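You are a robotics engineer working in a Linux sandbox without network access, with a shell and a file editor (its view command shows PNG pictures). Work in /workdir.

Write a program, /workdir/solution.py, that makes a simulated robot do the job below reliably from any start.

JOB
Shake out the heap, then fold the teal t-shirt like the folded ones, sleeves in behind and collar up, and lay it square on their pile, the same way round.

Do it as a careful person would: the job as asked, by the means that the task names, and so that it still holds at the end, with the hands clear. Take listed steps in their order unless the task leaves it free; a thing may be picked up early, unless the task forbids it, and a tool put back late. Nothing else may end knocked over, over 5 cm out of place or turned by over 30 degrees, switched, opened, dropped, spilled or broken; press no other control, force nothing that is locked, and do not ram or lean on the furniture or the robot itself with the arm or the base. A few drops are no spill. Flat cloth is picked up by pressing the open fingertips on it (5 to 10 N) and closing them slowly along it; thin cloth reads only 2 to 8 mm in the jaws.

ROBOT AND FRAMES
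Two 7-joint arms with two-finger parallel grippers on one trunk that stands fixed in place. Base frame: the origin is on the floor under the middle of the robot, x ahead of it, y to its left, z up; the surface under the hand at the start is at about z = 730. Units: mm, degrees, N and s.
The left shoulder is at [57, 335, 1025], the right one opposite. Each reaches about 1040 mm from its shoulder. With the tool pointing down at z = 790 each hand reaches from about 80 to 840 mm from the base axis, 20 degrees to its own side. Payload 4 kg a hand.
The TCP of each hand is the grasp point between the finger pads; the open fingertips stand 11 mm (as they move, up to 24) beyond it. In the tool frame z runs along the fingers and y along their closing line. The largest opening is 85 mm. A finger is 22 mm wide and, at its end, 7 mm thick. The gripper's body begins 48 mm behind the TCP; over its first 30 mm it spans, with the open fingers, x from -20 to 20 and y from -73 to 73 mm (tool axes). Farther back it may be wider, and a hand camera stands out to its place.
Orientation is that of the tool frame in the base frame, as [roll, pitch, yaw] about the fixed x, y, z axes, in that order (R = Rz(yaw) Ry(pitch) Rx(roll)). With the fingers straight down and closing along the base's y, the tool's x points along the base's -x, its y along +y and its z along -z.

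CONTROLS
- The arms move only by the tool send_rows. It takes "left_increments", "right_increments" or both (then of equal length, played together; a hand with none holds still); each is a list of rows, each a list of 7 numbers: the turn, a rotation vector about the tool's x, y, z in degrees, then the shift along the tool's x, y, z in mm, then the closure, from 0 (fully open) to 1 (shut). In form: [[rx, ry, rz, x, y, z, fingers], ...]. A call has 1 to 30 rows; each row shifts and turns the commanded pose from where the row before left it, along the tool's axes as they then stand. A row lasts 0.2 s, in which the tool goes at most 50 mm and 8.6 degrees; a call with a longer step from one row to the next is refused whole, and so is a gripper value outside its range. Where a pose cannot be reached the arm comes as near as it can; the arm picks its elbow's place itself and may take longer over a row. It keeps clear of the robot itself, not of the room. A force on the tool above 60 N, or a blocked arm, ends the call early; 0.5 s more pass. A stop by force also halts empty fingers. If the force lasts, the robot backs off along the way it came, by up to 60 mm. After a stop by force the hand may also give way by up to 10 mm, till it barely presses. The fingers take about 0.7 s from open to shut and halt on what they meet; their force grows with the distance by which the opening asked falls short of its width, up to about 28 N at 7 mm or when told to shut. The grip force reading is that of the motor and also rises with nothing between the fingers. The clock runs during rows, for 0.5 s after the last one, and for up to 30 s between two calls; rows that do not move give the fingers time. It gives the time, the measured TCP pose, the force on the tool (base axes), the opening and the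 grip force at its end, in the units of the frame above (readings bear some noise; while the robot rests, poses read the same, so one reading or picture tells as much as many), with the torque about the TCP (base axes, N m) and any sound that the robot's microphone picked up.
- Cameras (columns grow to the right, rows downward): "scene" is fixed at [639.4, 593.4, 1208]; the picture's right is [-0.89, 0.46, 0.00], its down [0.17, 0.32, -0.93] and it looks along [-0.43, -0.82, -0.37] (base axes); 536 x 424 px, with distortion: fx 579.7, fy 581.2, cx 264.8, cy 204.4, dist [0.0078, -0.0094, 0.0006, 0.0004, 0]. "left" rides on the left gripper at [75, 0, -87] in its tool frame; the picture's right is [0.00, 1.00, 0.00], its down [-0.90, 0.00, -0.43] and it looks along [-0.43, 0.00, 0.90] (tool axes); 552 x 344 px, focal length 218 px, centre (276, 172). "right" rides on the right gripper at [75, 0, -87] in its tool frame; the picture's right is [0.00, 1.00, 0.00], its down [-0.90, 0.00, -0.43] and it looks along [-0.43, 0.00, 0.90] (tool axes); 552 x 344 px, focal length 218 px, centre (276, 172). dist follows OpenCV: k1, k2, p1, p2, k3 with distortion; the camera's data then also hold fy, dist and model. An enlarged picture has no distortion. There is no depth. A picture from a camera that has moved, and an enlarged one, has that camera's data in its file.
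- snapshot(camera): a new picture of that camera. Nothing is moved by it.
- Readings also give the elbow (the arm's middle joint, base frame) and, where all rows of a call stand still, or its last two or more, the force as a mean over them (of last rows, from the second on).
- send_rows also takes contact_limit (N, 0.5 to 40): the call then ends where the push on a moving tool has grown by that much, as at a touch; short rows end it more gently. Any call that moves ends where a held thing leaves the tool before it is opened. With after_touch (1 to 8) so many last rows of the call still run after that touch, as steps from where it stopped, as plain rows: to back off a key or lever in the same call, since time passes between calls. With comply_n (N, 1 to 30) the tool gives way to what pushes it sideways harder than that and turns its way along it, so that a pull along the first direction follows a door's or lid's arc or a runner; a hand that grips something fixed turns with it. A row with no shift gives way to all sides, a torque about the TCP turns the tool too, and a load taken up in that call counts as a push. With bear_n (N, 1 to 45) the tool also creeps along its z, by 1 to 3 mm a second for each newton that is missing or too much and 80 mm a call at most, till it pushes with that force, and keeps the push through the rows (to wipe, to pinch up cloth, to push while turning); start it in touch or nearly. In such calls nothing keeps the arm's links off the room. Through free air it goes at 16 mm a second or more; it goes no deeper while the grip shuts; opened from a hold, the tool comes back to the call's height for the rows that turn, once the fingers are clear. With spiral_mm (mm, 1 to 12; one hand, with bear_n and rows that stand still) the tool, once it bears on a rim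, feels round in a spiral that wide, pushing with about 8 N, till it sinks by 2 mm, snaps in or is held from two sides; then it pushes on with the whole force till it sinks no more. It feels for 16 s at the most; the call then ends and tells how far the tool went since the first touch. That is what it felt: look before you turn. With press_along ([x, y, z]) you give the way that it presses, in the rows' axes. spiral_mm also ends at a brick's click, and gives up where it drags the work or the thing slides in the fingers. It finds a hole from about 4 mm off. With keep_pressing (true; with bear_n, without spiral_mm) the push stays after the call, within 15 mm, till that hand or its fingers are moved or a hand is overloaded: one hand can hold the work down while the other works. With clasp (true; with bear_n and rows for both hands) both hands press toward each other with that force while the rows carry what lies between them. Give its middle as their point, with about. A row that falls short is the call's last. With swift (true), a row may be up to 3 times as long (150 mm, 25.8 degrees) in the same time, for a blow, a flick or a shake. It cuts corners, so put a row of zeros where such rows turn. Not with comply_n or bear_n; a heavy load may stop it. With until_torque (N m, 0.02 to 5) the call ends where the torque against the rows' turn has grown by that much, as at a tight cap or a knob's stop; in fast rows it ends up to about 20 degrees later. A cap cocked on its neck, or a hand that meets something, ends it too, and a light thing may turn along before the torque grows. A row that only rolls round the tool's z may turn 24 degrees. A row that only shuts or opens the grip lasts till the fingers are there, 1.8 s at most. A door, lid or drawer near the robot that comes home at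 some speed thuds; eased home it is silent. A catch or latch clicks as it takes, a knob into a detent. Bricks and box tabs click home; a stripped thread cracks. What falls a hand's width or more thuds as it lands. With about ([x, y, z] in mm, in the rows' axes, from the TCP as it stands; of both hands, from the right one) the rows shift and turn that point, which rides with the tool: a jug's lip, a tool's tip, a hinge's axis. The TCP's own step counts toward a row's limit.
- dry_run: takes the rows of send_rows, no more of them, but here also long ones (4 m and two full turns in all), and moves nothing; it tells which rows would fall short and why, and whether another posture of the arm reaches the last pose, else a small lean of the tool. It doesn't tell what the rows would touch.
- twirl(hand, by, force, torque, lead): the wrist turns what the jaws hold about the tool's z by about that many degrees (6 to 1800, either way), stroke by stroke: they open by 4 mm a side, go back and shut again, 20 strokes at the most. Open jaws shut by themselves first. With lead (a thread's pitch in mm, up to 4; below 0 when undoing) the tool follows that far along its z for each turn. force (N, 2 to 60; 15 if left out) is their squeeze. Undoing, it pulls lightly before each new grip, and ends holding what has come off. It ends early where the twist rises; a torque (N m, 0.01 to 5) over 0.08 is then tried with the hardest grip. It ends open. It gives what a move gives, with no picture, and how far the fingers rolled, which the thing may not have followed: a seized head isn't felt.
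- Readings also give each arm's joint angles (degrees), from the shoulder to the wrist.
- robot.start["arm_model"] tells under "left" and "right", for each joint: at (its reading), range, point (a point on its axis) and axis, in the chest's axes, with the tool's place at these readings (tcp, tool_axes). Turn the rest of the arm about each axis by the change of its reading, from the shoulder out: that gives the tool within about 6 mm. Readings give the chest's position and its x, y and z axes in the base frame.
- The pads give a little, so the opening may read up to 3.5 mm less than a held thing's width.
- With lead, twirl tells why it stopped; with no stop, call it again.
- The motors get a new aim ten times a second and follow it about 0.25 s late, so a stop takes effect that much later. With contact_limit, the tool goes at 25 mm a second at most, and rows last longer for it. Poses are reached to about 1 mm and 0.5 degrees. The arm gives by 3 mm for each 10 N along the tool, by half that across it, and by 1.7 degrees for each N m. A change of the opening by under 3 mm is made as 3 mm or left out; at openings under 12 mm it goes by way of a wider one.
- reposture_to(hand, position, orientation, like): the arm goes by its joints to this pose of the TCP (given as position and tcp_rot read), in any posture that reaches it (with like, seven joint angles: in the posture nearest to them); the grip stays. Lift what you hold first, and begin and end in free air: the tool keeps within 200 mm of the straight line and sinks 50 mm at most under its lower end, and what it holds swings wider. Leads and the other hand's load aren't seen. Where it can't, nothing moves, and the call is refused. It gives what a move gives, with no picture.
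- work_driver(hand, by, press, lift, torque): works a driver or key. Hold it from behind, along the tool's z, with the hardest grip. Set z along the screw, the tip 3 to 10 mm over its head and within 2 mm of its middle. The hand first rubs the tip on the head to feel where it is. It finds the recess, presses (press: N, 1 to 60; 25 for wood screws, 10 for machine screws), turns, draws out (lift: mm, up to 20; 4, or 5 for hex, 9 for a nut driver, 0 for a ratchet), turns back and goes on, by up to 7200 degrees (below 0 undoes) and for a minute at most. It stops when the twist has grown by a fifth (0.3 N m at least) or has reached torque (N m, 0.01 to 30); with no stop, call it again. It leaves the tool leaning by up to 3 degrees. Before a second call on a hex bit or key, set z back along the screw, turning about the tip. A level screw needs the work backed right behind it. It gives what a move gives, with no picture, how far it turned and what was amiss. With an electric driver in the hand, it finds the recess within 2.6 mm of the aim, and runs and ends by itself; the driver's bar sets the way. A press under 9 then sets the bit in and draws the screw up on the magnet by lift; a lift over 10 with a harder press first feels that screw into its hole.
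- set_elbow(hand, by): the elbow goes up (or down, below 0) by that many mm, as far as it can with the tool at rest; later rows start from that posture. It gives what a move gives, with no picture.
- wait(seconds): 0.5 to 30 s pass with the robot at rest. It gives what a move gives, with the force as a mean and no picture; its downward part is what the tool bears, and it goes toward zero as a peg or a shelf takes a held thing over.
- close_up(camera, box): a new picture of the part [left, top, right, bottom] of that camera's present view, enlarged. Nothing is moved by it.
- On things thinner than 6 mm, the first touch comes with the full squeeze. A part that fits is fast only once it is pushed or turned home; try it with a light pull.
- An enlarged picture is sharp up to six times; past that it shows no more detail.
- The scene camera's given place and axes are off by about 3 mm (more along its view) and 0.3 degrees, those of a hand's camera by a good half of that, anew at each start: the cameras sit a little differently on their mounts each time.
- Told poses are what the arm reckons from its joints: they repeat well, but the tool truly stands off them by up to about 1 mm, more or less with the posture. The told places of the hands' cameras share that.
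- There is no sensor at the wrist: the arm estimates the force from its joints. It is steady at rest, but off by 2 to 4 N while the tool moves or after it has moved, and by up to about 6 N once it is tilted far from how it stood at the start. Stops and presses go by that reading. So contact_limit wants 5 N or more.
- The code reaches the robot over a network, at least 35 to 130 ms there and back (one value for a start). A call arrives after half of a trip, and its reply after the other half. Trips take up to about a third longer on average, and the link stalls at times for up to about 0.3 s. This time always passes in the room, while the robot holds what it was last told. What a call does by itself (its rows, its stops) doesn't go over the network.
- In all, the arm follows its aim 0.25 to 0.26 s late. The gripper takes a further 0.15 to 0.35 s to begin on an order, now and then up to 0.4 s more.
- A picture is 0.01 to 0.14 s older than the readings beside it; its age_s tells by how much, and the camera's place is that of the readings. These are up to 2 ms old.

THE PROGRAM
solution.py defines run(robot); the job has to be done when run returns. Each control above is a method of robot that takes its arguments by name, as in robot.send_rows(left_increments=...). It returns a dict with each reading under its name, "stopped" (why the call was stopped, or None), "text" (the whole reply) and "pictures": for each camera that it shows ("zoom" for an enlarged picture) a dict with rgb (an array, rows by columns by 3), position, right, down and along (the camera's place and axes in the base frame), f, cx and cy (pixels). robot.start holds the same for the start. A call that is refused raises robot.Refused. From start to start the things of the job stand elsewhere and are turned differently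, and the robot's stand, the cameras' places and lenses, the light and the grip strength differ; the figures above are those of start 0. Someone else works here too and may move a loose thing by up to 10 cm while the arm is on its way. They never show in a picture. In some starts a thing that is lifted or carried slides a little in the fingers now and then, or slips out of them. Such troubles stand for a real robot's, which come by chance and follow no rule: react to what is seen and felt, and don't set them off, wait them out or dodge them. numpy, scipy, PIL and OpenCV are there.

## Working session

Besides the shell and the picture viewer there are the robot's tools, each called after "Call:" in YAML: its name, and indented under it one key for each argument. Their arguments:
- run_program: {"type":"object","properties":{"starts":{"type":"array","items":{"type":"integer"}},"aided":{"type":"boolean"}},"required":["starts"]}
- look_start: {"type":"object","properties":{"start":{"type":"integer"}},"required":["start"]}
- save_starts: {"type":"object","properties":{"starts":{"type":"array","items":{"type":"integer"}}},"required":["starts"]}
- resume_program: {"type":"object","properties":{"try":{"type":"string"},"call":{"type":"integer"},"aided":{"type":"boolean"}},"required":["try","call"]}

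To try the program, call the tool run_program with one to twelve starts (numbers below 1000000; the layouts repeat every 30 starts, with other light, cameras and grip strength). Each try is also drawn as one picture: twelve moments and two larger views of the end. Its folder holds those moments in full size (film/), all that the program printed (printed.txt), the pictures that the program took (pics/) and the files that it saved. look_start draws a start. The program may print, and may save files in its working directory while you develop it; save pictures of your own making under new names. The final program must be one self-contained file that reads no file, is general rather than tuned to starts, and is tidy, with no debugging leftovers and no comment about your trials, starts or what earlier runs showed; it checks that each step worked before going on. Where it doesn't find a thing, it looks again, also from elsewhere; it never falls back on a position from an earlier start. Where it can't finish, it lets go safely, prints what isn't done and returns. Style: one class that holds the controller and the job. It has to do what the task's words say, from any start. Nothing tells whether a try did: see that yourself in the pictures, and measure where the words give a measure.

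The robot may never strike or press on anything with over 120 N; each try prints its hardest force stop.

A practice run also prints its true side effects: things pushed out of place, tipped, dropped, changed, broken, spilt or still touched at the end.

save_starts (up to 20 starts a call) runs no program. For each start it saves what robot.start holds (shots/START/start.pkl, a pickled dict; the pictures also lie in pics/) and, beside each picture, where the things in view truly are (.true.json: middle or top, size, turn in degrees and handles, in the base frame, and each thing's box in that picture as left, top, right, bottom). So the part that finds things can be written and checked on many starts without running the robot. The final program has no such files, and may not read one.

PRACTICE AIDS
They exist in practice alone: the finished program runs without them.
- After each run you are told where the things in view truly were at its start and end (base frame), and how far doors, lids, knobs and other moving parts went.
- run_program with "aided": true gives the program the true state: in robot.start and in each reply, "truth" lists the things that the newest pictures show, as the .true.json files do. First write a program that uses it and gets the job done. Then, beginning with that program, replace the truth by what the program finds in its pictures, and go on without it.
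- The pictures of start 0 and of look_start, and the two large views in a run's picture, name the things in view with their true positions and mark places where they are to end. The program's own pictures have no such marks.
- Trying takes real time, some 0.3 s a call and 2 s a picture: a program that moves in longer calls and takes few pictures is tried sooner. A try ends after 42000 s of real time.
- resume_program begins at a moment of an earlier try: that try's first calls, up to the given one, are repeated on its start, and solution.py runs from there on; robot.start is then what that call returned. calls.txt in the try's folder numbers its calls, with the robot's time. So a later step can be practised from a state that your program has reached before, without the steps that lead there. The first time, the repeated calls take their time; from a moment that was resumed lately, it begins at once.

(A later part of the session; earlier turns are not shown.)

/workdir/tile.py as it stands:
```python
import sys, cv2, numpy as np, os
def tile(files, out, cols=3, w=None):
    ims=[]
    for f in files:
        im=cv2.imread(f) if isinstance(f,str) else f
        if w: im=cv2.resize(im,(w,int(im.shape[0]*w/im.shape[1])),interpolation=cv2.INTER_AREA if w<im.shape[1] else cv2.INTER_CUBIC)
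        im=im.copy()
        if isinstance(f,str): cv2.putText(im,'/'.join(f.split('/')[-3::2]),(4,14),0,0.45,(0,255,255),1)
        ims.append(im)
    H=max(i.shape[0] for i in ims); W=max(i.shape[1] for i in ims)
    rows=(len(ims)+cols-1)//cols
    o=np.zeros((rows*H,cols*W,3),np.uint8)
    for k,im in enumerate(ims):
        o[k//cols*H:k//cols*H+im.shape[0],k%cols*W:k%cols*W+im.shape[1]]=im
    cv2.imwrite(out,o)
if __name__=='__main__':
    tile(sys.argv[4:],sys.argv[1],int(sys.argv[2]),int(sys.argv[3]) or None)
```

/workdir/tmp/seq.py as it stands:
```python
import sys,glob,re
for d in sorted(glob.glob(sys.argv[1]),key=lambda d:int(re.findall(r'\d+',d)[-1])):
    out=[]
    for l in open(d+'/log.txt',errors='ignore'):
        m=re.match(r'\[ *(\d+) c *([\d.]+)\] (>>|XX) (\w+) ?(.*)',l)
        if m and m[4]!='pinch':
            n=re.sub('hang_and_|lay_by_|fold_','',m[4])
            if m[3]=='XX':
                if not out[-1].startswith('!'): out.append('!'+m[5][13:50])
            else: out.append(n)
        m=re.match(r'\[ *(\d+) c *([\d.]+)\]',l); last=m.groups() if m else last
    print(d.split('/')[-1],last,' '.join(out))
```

```bash
cd /workdir; sed -n 420,750p src/main.py
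```

```text
            seen = cv2.remap(clear, pixels, None, cv2.INTER_LINEAR) > 0.99
            rgb = cv2.GaussianBlur(cv2.remap(np.float32(picture["rgb"]), pixels, None, cv2.INTER_LINEAR), (0, 0), 1)
            brightness = rgb.sum(2)
            table = seen & (brightness > np.percentile(brightness[seen], 55))
            red, green, blue = np.moveaxis(rgb / np.median(rgb[table], 0), 2, 0)
            contrast = np.array([(green - red) / 0.085, (blue - green) / 0.14, (red - blue) / 0.25])
            shares = np.where(seen, np.minimum(shares, contrast), shares)
        return np.isfinite(shares) & (shares > 1)

    def find_shirt(self, z):
        teal, purple, ink = self.colours(z)
        teal = ndimage.binary_opening(teal)
        if teal.sum() * CELL ** 2 < 8000:
            raise RuntimeError("the shirt is not in view")
        labels = ndimage.label(ink)[0]
        rims = [np.bincount(labels[ndimage.binary_dilation(cloth, iterations=6)], minlength=labels.max() + 1) for cloth in (teal, purple)]
        self.ink = ink & (rims[0] > rims[1])[labels]
        self.shirt = ndimage.binary_fill_holes(largest(ndimage.binary_closing(teal | self.ink, iterations=4)))
        self.distance = signed_distance(self.shirt)

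    def find_pile(self):
        """Updates the placement of the pile's top shirt, unless too little of it shows."""
        top = ndimage.binary_fill_holes(largest(ndimage.binary_opening(self.colours(PILE_TOP - 6)[1], iterations=2)))
        if top.sum() * CELL ** 2 > 1.6 * HALF_WIDTH * LENGTH:
            self.pile = self.fit(signed_distance(top), outline(-HALF_WIDTH + 2, HALF_WIDTH - 2, CREASE + 4))

    @staticmethod
    def refine(distance, shape, placement):
        """Draws an outline onto the nearest edges. Gives its placement and the length that then matches."""
        (points, normals), (origin, axis) = shape, placement
        for reach in (24, 18, 14, 10, 8, 6, 6, 6):
            places = origin + axis * points
            gaps, ways = sample(distance, places), slope(distance, places)
            weights = np.exp(-(gaps / reach) ** 2 / 2) * (dot(ways, axis * normals) > 0.85)
            rates = np.c_[ways.real, ways.imag, dot(ways, 1j * axis * points) / 300]
            step = -np.linalg.solve(rates.T @ (weights[:, None] * rates) + 0.5 * np.eye(3), rates.T @ (weights * gaps))
            origin, axis = origin + flat(step), axis * np.exp(1j * step[2] / 300)
        return (origin, axis), 6 * weights.sum()

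    def fit(self, distance, shape):
        """The placement at which an outline follows most of a region's edge and leaves least of it out."""
        edge = GRID[np.abs(distance) < 1][::3]
        points, normals = shape[0][::2], shape[1][::2]
        middle, turns = edge.mean(), heading(slope(distance, edge)[:, None] / normals)
        votes = np.zeros((90, 120, 120), np.float32)
        for change in (-2, -1, 0, 1, 2):
            turn = (np.round(turns / 4).astype(int) + change) % 90
            origin = (edge[:, None] - toward(4 * turn) * points - middle) / 10 + 60.5 + 60.5j
            np.add.at(votes, (turn, *(np.clip(part, 0, 119).astype(int) for part in (origin.real, origin.imag))), 1)
        votes = ndimage.gaussian_filter(votes, (0.5, 0.9, 0.9), mode="wrap")
        peaks = np.argwhere((votes == ndimage.maximum_filter(votes, 5, mode="wrap")) & (votes > 0))
        results = []
        for turn, row, column in peaks[np.argsort(-votes[tuple(peaks.T)])[:30]]:
            (origin, axis), matched = self.refine(distance, shape, (middle + 10 * complex(row - 60, column - 60), toward(4 * turn)))
            left_out = ((distance < -6) & ~enclosed(origin + axis * points)).sum() * CELL ** 2
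            results.append((matched - left_out / 50, (origin, axis)))
        return max(results, key=lambda result: result[0])[1]

    def on_shirt(self, places):
        return self.placement[0] + self.placement[1] * places

    def cloth(self, placement):
        """The places that the shirt covers, counted as on a shirt at this placement."""
        return (GRID[self.shirt] - placement[0]) / placement[1]

    def misfit(self, shape):
        """By how much the shirt falls short of each point of an outline, and how far it sticks out of it."""
        places = self.on_shirt(shape[0])
        return sample(self.distance, places), signed_distance(enclosed(places))[self.shirt].max()

    def face_up(self):
        return (self.ink & (np.abs(GRID - self.on_shirt(PRINT)) < 85)).sum() * CELL ** 2 > 3000

    def edge_at(self, side, start, end):
        """How far from its middle line the shirt ends on one side, at every 20 mm along it."""
        cloth = self.cloth(self.placement)
        bands = (side * cloth.imag[np.abs(cloth.real - along) < 4] for along in np.arange(start, end, 20))
        return np.array([band.max(initial=0) for band in bands])

    # ------------------------------------------------------------------ shaking out

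    def hang_and_trail(self, height):
        """Lifts the shirt in the right hand, shakes it and draws it out on the table, up to a height of the hand.

        Gives its loose tip, the heading in which that points and the length from the hand to it.
        """
        top, end = 680 + 130j, 330 - 390j
        self.glide({RIGHT: self.pose(RIGHT, z=TABLE + 176)},
                   {RIGHT: self.pose(RIGHT, top, 1516, heading(self.outward(RIGHT, top)))}, speed=550)
        for shift, z in ((-40j, 1426), (0, 1516), (-40j, 1426), (0, 1516)):
            self.glide({RIGHT: self.pose(RIGHT, top + shift, z)}, ease=False)
        self.pause(2)
        self.glide({RIGHT: self.pose(RIGHT, end, TABLE + height, heading(self.outward(RIGHT, end)))}, speed=400)
        self.look([LEFT], 380)
        cloth = GRID[self.shirt]
        tip = cloth[np.argmax(dot(cloth, top - end))]
        return tip, heading(top - end), abs(tip - end) + 0.55 * height

    def lay_by_diagonal(self):
        """Hangs the shirt from its lowest tip till it hangs from corner to corner, and lays it down by these."""
        middle, self.lays = GRID[self.shirt].mean(), 0
        cloth = GRID[self.shirt & (self.distance < -12) & self.within_reach(RIGHT, GRID) & (self.off_pile(GRID) > 45)]
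        tip = cloth[np.argmax(np.abs(cloth - middle))] if len(cloth) else middle
        self.go({LEFT: self.look_pose(LEFT, 380)})
        self.pinch({RIGHT: self.grip_near(RIGHT, tip, heading(middle - tip), 400)})
        tip, way, length = self.hang_and_trail(86)
        for _ in range(4):
            self.release()
            self.pinch({RIGHT: self.grip_near(RIGHT, tip, way)})
            tip, way, length = self.hang_and_trail(206)
            if length > 640:
                break
        self.pinch({LEFT: self.grip_near(LEFT, tip, way)}, way, [(450 + 0j, 100, 700)])
        self.twist[RIGHT] = self.aim[RIGHT][3] - way
        self.hang_and_lay(400 - 405j, 100, 440, length - 60, 800)

    def hang_and_lay(self, end, line, drop, slack, longest):
        """Lifts the shirt in both hands, pulls it taut, shakes it and lays it down toward the robot.

        The right hand ends at end. The cloth hangs by drop and becomes taut between two spans.
        """
        away, top = toward(line - 90), TABLE + drop + 16
        start = end + longest / 2 * toward(line) + away * min(drop + 20, 600)
        self.carry(start - 90 * away, line, slack, top)
        self.send()
        self.settle()
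        self.glide(self.pair(start - 90 * away, line, longest, top), speed=50, ease=False)
        self.send(contact_limit=6)
        span = self.held_line()[2]
        for back, dip in ((180, 50), (70, 0), (180, 50)):
            self.glide(self.pair(start - back * away, line, span, top - dip), ease=False)
        self.glide(self.pair(start, line, span, top), speed=450, ease=False)
        self.pause(1)
        middle = end + span / 2 * toward(line)
        stops = [self.pair(middle + back * away, line, span, TABLE + 1 + rise) for back, rise in ((30, 28), (0, 12))]
        for stop in stops:
            stop[LEFT][2] += self.floor(flat(stops[1][LEFT]), 60) - TABLE
        self.glide(*stops, speed=400)
        self.release()

    def carry(self, middle, line, span, z):
        """Queues lifting the pair of hands and swinging them round to a pose."""
        start, (middle0, line0, span0) = dict(self.aim), self.held_line()
        stops = []
        for share in np.linspace(0, 1, 9)[1:]:
            across = share ** 1.5
            stop = self.pair(middle0 + across * (middle - middle0), line0 + across * (line - line0), span0 + share * (span - span0), z)
            for hand, pose in stop.items():
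                pose[2] += (1 - share) * (start[hand][2] - z)
                pose[3] += (1 - share) * (start[hand][3] - line0 - self.twist[hand])
            stops.append(stop)
        self.glide(*stops, speed=500)

    def corner(self, corner):
        """The tip of the cloth that stands for a corner of the fitted outline, and how far off it lies."""
        place = self.on_shirt(corner)
        cloth = GRID[self.shirt]
        tip = cloth[np.argmax(dot(cloth - place, self.placement[1] * unit(corner + 80)) - 0.3 * np.abs(cloth - place))]
        return tip, abs(tip - place)

    def corner_grip(self, hand, corner, line):
        """The grip at a corner and how far it lies from where the outline has that corner."""
        tip, off = self.corner(corner)
        place, yaw = self.grip_near(hand, tip, line)
        return (place, yaw), off + abs(place - tip)

    def lay_by_corners(self):
        """Lays the shirt open by two neighbouring corners, if two show; best by one side, collar to the left."""
        options = []
        for right, left, rank in HOLDS:
            for side in (1, -1):
                corners = {RIGHT: on_side(right, side), LEFT: on_side(left, -side if left == right else side)}
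                line = 90 + wrap(heading(self.corner(corners[LEFT])[0] - self.corner(corners[RIGHT])[0]) - 90)
                try:
                    grips, offs = zip(*(self.corner_grip(hand, corners[hand], line) for hand in HANDS))
                except RuntimeError:
                    continue
                places = {hand: grip[0] for hand, grip in zip(HANDS, grips)}
                if max(offs) < 160 and abs(line - 90) < 110 and abs(places[LEFT] - places[RIGHT]) > 280 and self.room_for_both(places):
                    options.append((rank + sum(offs), right, left, line, dict(zip(HANDS, grips))))
        if not options:
            return False
        _, right, left, line, grips = min(options, key=lambda option: option[0])
        end, turned, drop, longest = {(HEM, CUFF): (335 - 408j, 101, 645, 510), (CUFF, HEM): (260 - 260j, 80, 645, 510),
                                      (HEM, HEM): (260 - 360j, 90, 630, 480), (CUFF, CUFF): (320 - 408j, 90, 480, 710)}[right, left]
        middle = end + longest / 2 * toward(turned)
        self.pinch(grips, line, [(middle, turned, longest), (middle + drop, turned, longest)])
        self.hang_and_lay(end, turned, drop, min(self.held_line()[2], longest - 60), longest)
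        self.lays += 1
        return True

    def shake_out(self):
        """One step toward an open shirt. Gives the step to take next."""
        self.placement = self.fit(self.distance, outline())
        gaps, beyond = self.misfit(outline())
        if (np.abs(gaps) < 12).mean() > 0.25 and beyond < 200 and self.lay_by_corners():
            return self.fold_first_side
        self.lay_by_diagonal()
        return self.shake_out

    # ------------------------------------------------------------------ folding

    def fold_over(self, side, width):
        """Turns one side of the face-down shirt in, by its hem corner and its cuff, along a line at this width."""
        origin, axis = self.placement
        grips = {hand: self.grip_near(hand, self.on_shirt(on_side(corner, side)), heading(axis))
                 for hand, corner in ((RIGHT, HEM + 12 - 20j), (LEFT, CUFF - 8 - 28j))}
        self.pinch(grips, heading(axis), [(self.on_shirt(-120), heading(axis), 460)])
        inward = -1j * side * axis
        travel = {hand: 2 * (dot(origin - place, inward) - width) - {LEFT: 46, RIGHT: 26}[hand] for hand, (place, _) in grips.items()}
        self.glide(*({hand: self.pose(hand, grips[hand][0] + inward * travel[hand] * (1 - np.cos(angle)) / 2,
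                                      TABLE + 1 + 14 * angle / np.pi + np.sin(angle) * (15 + 0.25 * travel[hand]))
                      for hand in HANDS} for angle in np.linspace(0, np.pi, 9)[1:]), speed=280)
        self.release(45 * inward)

    def fold_by_hanging(self):
        """Lifts the face-up shirt along its near fold line and lays it face down with that side on top."""
        line, middle = heading(self.placement[1]), 725 - 125j
        grips = {hand: self.grip_near(hand, self.on_shirt(along + 1j * (HALF_WIDTH + 3)), line) for hand, along in ((RIGHT, HEM.real), (LEFT, 240))}
        span, drop = abs(grips[LEFT][0] - grips[RIGHT][0]) + 8, HALF_WIDTH + CUFF.imag
        self.pinch(grips, line, [(middle - drop, 90, span), (middle, 90, span)])
        self.carry(middle - drop, 90, span, TABLE + drop)
        self.pause(2)
        self.glide(self.pair(middle - 25, 90, span, TABLE + 23), self.pair(middle, 90, span, TABLE + 11), speed=350)
        self.release()

    def fold_first_side(self):
        self.placement = origin, axis = self.fit(self.distance, outline())
        gaps, beyond = self.misfit(outline())
        if (np.abs(gaps) < 20).mean() < max(0.85 - 0.07 * self.lays, 0.6) or gaps.max() > 30 + 25 * self.lays or beyond > 45:
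            return self.shake_out()
        if self.face_up():
            if not self.room_for_both({RIGHT: self.on_shirt(HEM.real + 1j * HALF_WIDTH), LEFT: self.on_shirt(240 + 1j * HALF_WIDTH)}) or axis.imag < -0.2:
                return self.shake_out()
            self.fold_by_hanging()
        else:
            if abs(heading(axis) - 88) > 15 or not 490 < origin.real < 620 or origin.imag > 0:
                return self.shake_out()
            self.fold_over(-1, HALF_WIDTH)
        return self.fold_second_side

    def fold_second_side(self):
        shape = outline(-HALF_WIDTH)
        self.placement = self.fit(self.distance, shape)
        self.placement = self.refine(self.distance, [part[shape[0].imag > 10 - HALF_WIDTH] for part in shape], self.placement)[0]
        gaps, beyond = self.misfit(shape)
        if (np.abs(gaps) < 25).mean() < 0.75 or beyond > 70 or self.face_up() or self.placement[1].imag < 0.9:
            return self.fold_first_side()
        self.fold_over(1, (3 * HALF_WIDTH - np.median(self.edge_at(-1, -320, 200))) / 2)
        return self.fold_in_half

    def fold_in_half(self):
        shape = outline(-HALF_WIDTH, HALF_WIDTH)
        self.placement = self.refine(self.distance, shape, self.placement)[0]
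        gaps, beyond = self.misfit(shape)
        if (np.abs(gaps) < 25).mean() < 0.7 or beyond > 80:
            return self.fold_second_side()
        axis = self.placement[1]
        line = heading(axis) - 90
        grips = {hand: self.grip_near(hand, self.on_shirt(262 - 1j * SIDE[hand] * (HALF_WIDTH - self.INSET)), line, rim=self.RIM) for hand in HANDS}
        middle, span = (grips[LEFT][0] + grips[RIGHT][0]) / 2, abs(grips[LEFT][0] - grips[RIGHT][0]) + self.PULL
        held = (middle - self.placement[0]) / axis
        slide = np.clip((70 - self.on_shirt(CREASE).imag) / axis.imag, 0, 300)
        reach, apex = held.real - JAW / 2 - CREASE, self.APEX
        crease = self.on_shirt(CREASE + slide + 1j * held.imag)
        path = [(middle, 10), (middle + (slide - 60) / 2 * axis, apex / 2), (crease + (reach + 30 - 0.8 * apex) * axis, apex - 15), (crease, apex),
                (crease - (reach + 10 - 0.8 * apex) * axis, apex - 15), (crease - (reach - 0.33 * apex) * axis, apex / 2),
                (crease - (reach - 15) * axis, 60), (crease - (reach + 5) * axis, self.LOW)]
        self.pinch(grips, line, [(place, line, span) for place, _ in path[::2]])
        self.glide(*(self.pair(place, line, span, TABLE + rise) for place, rise in path[1:]), speed=self.PACE)
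        self.release(-self.SWEEP * axis)
        self.placement = (self.on_shirt(2 * CREASE + slide), -axis)
        return self.lay_on_pile

    def lay_on_pile(self):
        shape = outline(-HALF_WIDTH, HALF_WIDTH, CREASE)
        self.placement = self.refine(self.distance, shape, self.placement)[0]
        gaps, beyond = self.misfit(shape)
        if (np.abs(gaps) < 30).mean() < 0.7 or beyond > 90 or not self.face_up():
            return self.fold_in_half()
        axis = self.placement[1]
        line = heading(axis) + 90
        grips = {hand: self.grip_near(hand, self.on_shirt(CREASE - 20 + 1j * SIDE[hand] * (HALF_WIDTH - 22)), line, rim=self.RIM) for hand in HANDS}
        middle, span = (grips[LEFT][0] + grips[RIGHT][0]) / 2, abs(grips[LEFT][0] - grips[RIGHT][0]) + 4
        origin, way = self.pile
        final, lift = heading(way) + 90, self.LIFT
        held = CREASE + JAW / 2 - self.RIM * 0.5 + 12 + 1j * ((middle - self.placement[0]) / axis).imag
        places = np.r_[middle, middle - 60 * axis, origin + way * (held + np.array([340 - 120j, 260 - 10j, 130, 0]))]
        keys = np.c_[places.real, places.imag, [line, line, final - 35, final - 5, final, final],
                     [TABLE + 10, TABLE + 0.6 * lift, *(PILE_TOP + np.array([lift, lift, min(lift, 60 + 0.35 * lift), 22]))]]
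        walked = np.r_[0, np.cumsum(np.hypot(np.abs(np.diff(places)), np.diff(keys[:, 3])))]
        path = PchipInterpolator(walked, keys)(np.linspace(0, walked[-1], 25))
        self.pinch(grips, line, [(flat(key), key[2], span) for key in path[::6]])
        self.glide(*(self.pair(flat(key), key[2], span, key[3]) for key in path), speed=220)
        self.release()
        self.placement = self.pile
        return self.check_pile

    def check_pile(self):
        self.find_shirt(PILE_TOP + 8)
        return None

    # ------------------------------------------------------------------ the job

    def work(self):
        step, trouble = self.lay_heap_out, "it ran out of tries"
        for _ in range(MOST_STEPS):
            try:
                self.look()
                self.find_pile()
                step, self.mishaps = step(), 0
            except (RuntimeError, self.robot.Refused) as error:
                trouble, self.mishaps = str(error), self.mishaps + 1
                self.put_down()
                if self.mishaps > 2:
                    step, self.mishaps = self.lay_heap_out, 1
            if step is None:
                return
        self.send()
        print(f"The shirt is not folded on the pile: {trouble}.")

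    def lay_heap_out(self):
        self.lay_by_diagonal()
        return self.shake_out


MOST_STEPS = 20


def run(robot):
    ShirtFolder(robot).work()
```

```bash
cd /workdir; cat src/dev.py; ls sim tmp; wc -l sim/*.py sim/*.c* 2>/dev/null; cat tmp/ed.py tmp/sh.py
```

```text
class Dev(Var):
    folder = "."

    def __init__(self, robot):
        import time
        self.t0, self.count, self.truth = time.time(), 0, None
        self.file = open(self.folder + "/log.txt", "a")
        super().__init__(robot)
        for name in ("lay_by_diagonal", "hang_and_trail", "hang_and_lay", "fold_over", "fold_by_hanging", "shake_out", "fold_first_side",
                     "fold_second_side", "fold_in_half", "lay_on_pile", "check_pile", "put_down", "pinch", "lay_by_corners"):
            if hasattr(self, name):
                setattr(self, name, self.traced(name, getattr(self, name)))

    def log(self, *a):
        import time
        print(f"[{time.time() - self.t0:5.0f} c{self.state['clock']:6.1f}]", *a, file=self.file, flush=True)

    def report(self, *a):
        r, v = self.state, lambda x: ",".join(f"{k:.0f}" for k in x)
        self.log(*a, *[f"| {h[0]} {v(r[h + '_position'])} e{v(self.position(h) - self.aim[h][:3])} F{v(r[h + '_wrist_force'])} w{r[h + '_grip_width']} g{r[h + '_finger_force']:.0f} q{v(r[h + '_joint angles'])} el{v(r[h + '_elbow'] - self.joints(h, self.aim[h])[2])}" for h in HANDS])
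        for line in r["text"].split("\n"):
            if line.strip() and not line.startswith(("left_", "right_", "chest", "clock")) and "allow" not in line:
                self.log("     !!", line)

    def reposture(self, *a, **k):
        super().reposture(*a, **k)
        self.report("went", a[0])

    def traced(self, name, method):
        def call(*a, **k):
            import re
            self.log(">>", name, re.sub(r"np\.\w+|\.\d+", "", str(a)) if a else "")
            try:
                return method(*a, **k)
            except Exception as error:
                self.log("XX", name, repr(error))
                raise
        return call

    def send(self, *a, **k):
        rows = len(self.queue)
        try:
            super().send(*a, **k)
        finally:
            if rows: self.report(f"sent {rows}", *k)

    def look(self, *a, **k):
        super().look(*a, **k)
        self.count += 1
        self.fresh = True
        self.dump()

    def misfit(self, shape):
        gaps, beyond = super().misfit(shape)
        self.log(f"   misfit {np.round(self.placement[0])} {heading(self.placement[1]):.0f} within12 {(np.abs(gaps) < 12).mean():.2f} within25 {(np.abs(gaps) < 25).mean():.2f} max {gaps.max():.0f} beyond {beyond:.0f} up {self.face_up()}")
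        self.dump(self.on_shirt(shape[0]))
        return gaps, beyond

    def pinch(self, grips, *a):
        for hand, (place, yaw) in grips.items():
            for pad in (0.5j * JAW, -0.5j * JAW):
                ends = [tuple(int(v) for v in cell(place + (pad + e) * toward(yaw))[::-1]) for e in (11, -11)]
                cv2.line(self.image, *ends, (0, 0, 255) if hand == RIGHT else (255, 80, 0), 2)
        self.write()
        super().pinch(grips, *a)

    def dump(self, points=(), z=TABLE + 3):
        total, weight = 0, 1e-6
        clear = cv2.fillPoly(np.ones((344, 552), np.float32), [FINGERS_IN_VIEW, FINGERS_IN_VIEW * [-1, 1] + [552, 0]], 0)
        for p in self.pictures:
            rays = np.dstack([GRID.real, GRID.imag, np.full(GRID.shape, z)]) - p["position"]
            depth = np.maximum(rays @ p["along"], 1)
            px = np.float32(np.dstack([p[c] - 0.5 + p["f"] * (rays @ p[a]) / depth for c, a in (("cx", "right"), ("cy", "down"))]))
            w = (cv2.remap(clear, px, None, cv2.INTER_LINEAR) > 0.99) * (600 / np.linalg.norm(rays, axis=2)) ** 30
            rgb = cv2.remap(np.float32(p["rgb"]), px, None, cv2.INTER_CUBIC)
            total, weight = total + w[..., None] * rgb * 225 / np.percentile(rgb, 80, axis=(0, 1)), weight + w[..., None]
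        self.image = np.ascontiguousarray(np.clip(total / weight, 0, 255).astype(np.uint8)[:, :, ::-1])
        for row, column in cell(np.asarray(points, complex)).T:
            if 0 <= row < GRID.shape[0] - 1 and 0 <= column < GRID.shape[1] - 1:
                self.image[int(row + 0.5), int(column + 0.5)] = (0, 0, 255)
        self.write()

    def write(self):
        cv2.imwrite(f"{self.folder}/dbg_{self.count:02d}.png", self.image[::-1, ::-1])


class Real(Dev):
    """Adds pictures during the folds, the true state and a limit of real time."""

    def __init__(self, robot):
        super().__init__(robot)
        self.folding = False
        seed = int(abs(robot.start["right_position"][0] * 10 + robot.start["left_position"][1] * 70))
        for k, (name, values) in enumerate(CHOICES.items()):
            setattr(self, name, values[np.random.RandomState(seed + k).randint(len(values))])
        self.log("choices", {name: getattr(self, name) for name in CHOICES})

    def traced(self, name, method):
        inner = super().traced(name, method)

        def call(*a, **k):
            if name in ("fold_over", "fold_by_hanging", "fold_in_half", "lay_on_pile"):
                self.folding = True
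            if name in ("shake_out", "lay_by_diagonal", "put_down"):
                self.folding = False
            return inner(*a, **k)
        return call

    def snap(self, *cameras):
        for camera in cameras:
            reply = self.robot.snapshot(camera=camera)
        self.log("   snap", cameras)

    def squeeze(self, hands, openings):
        super().squeeze(hands, openings)
        if self.folding:
            self.snap(*hands)

    def release(self, *a):
        if self.folding and self.twist:
            self.send()
            self.snap(*self.twist, "scene")
        super().release(*a)

    def look(self, hands=HANDS, aside=175):
        import time
        snapshot = self.robot.snapshot
        super().look(hands, aside)
        if len(hands) == 2:
            for thing in (self.robot.snapshot(camera="scene").get("truth") or []):
                if "teal" in thing["name"]:
                    self.log("   truth", {k: v for k, v in thing.items() if k not in ("name", "box")})
            if time.time() - self.t0 > LIMIT:
                raise TimeoutError


def run(robot):
    import traceback
    job = Real(robot)
    try:
        job.work()
    except Exception:
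        job.log(traceback.format_exc())
    job.log("end")


LIMIT = 6000
CHOICES = dict(LIFT=(110, 170, 230), RIM=(-10, 3), APEX=(150, 200, 250))
sim:
cloth.py
film3.py
free.py
go.py
heaps
jit.py
one.py
piles.json
robot.py
t1.py
t2.py
three.py
two.py
x1.py
x2.py

tmp:
a.png
b.png
c.png
col.py
cov.py
e5.py
ed.py
f0.png
f1.png
g0.png
g1.png
k.py
m_left.png
m_right.png
m_scene.png
main_v1.py
mock
mont.py
o0
o1
r1.py
real
real.py
seq.py
sh.py
sim
t.png
t2.png
t9.py
  262 sim/cloth.py
    9 sim/film3.py
   47 sim/free.py
   22 sim/go.py
  175 sim/jit.py
    4 sim/one.py
  269 sim/robot.py
   21 sim/t1.py
   15 sim/t2.py
   27 sim/three.py
    6 sim/two.py
   55 sim/x1.py
   17 sim/x2.py
  929 total
class Ed:
    def __init__(s,p): s.p=p; s.t=open(p).read()
    def rep(s,a,b):
        assert s.t.count(a)>=1,a
        s.t=s.t.replace(a,b); s.save()
    def between(s,a,b,new):
        i=s.t.index(a); j=s.t.index(b,i) if b else len(s.t); s.t=s.t[:i]+new+s.t[j:]; s.save()
    def save(s): open(s.p,'w').write(s.t)
m=Ed('/workdir/src/main.py'); d=Ed('/workdir/src/dev.py')
import sys,glob,cv2,numpy as np
sys.path.insert(0,'/workdir')
from tile import tile
# sh.py pattern ids cols [first:last]
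pat,ids,cols=sys.argv[1],eval(sys.argv[2]),int(sys.argv[3]); sl=sys.argv[4] if len(sys.argv)>4 else f'-{cols}:'
ims=[]
for n in ids:
    fs=eval(f"sorted(glob.glob(pat%n+'/dbg_*.png'))[{sl}]")
    row=[]
    for f in fs:
        im=cv2.imread(f)[20:-25,20:]; im=cv2.resize(im,None,fx=min(1,1900/cols/im.shape[1]),fy=min(1,1900/cols/im.shape[1]),interpolation=cv2.INTER_AREA); cv2.putText(im,f'{n}:{f[-6:-4]}',(3,14),0,.5,(0,255,255),1); row.append(im)
    ims+=row+([row[0]*0]*(-len(row)%cols) if row and len(sys.argv)<6 else [])
tile(ims,'/workdir/tmp/a.png',cols)
```

View /workdir/start0/pics/000_scene.png

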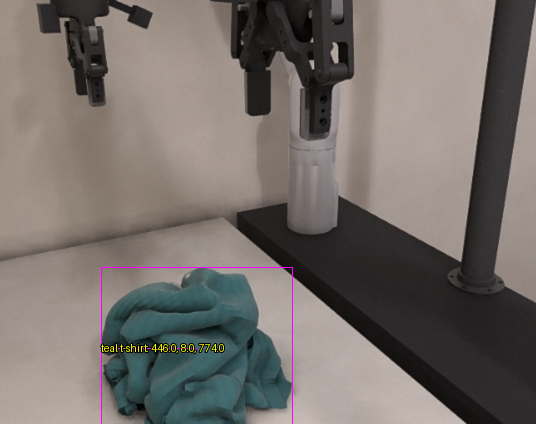

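```bash
cd /workdir; python3 tmp/seq.py "runs/008_*" | cut -c1-260; python3 tmp/sh.py runs/008_start%d "[25,14,16,4,11,13]" 4
```

```text
008_start4 ('6381', '197.4') diagonal trail trail lay shake_out corners lay first_side shake_out corners lay
008_start7 ('7287', '189.8') diagonal trail trail lay shake_out diagonal trail trail lay
008_start8 ('7418', '201.6') diagonal trail trail lay shake_out diagonal trail trail lay
008_start11 ('6881', '210.2') diagonal trail trail lay shake_out corners lay first_side shake_out corners lay
008_start13 ('6642', '181.6') diagonal trail trail lay shake_out diagonal trail trail lay
008_start14 ('6217', '201.2') diagonal trail trail lay shake_out corners lay first_side shake_out corners lay
008_start16 ('6519', '205.6') diagonal trail trail lay shake_out corners lay first_side shake_out corners lay
008_start17 ('7576', '204.6') diagonal trail trail lay shake_out corners diagonal trail trail lay
008_start18 ('7320', '203.3') diagonal trail trail lay shake_out diagonal trail trail lay
008_start21 ('7406', '197.2') diagonal trail trail lay shake_out diagonal trail trail lay
008_start23 ('7824', '224.9') diagonal trail trail lay shake_out corners diagonal trail trail lay
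008_start25 ('6585', '195.6') diagonal trail trail lay shake_out corners lay first_side over
```

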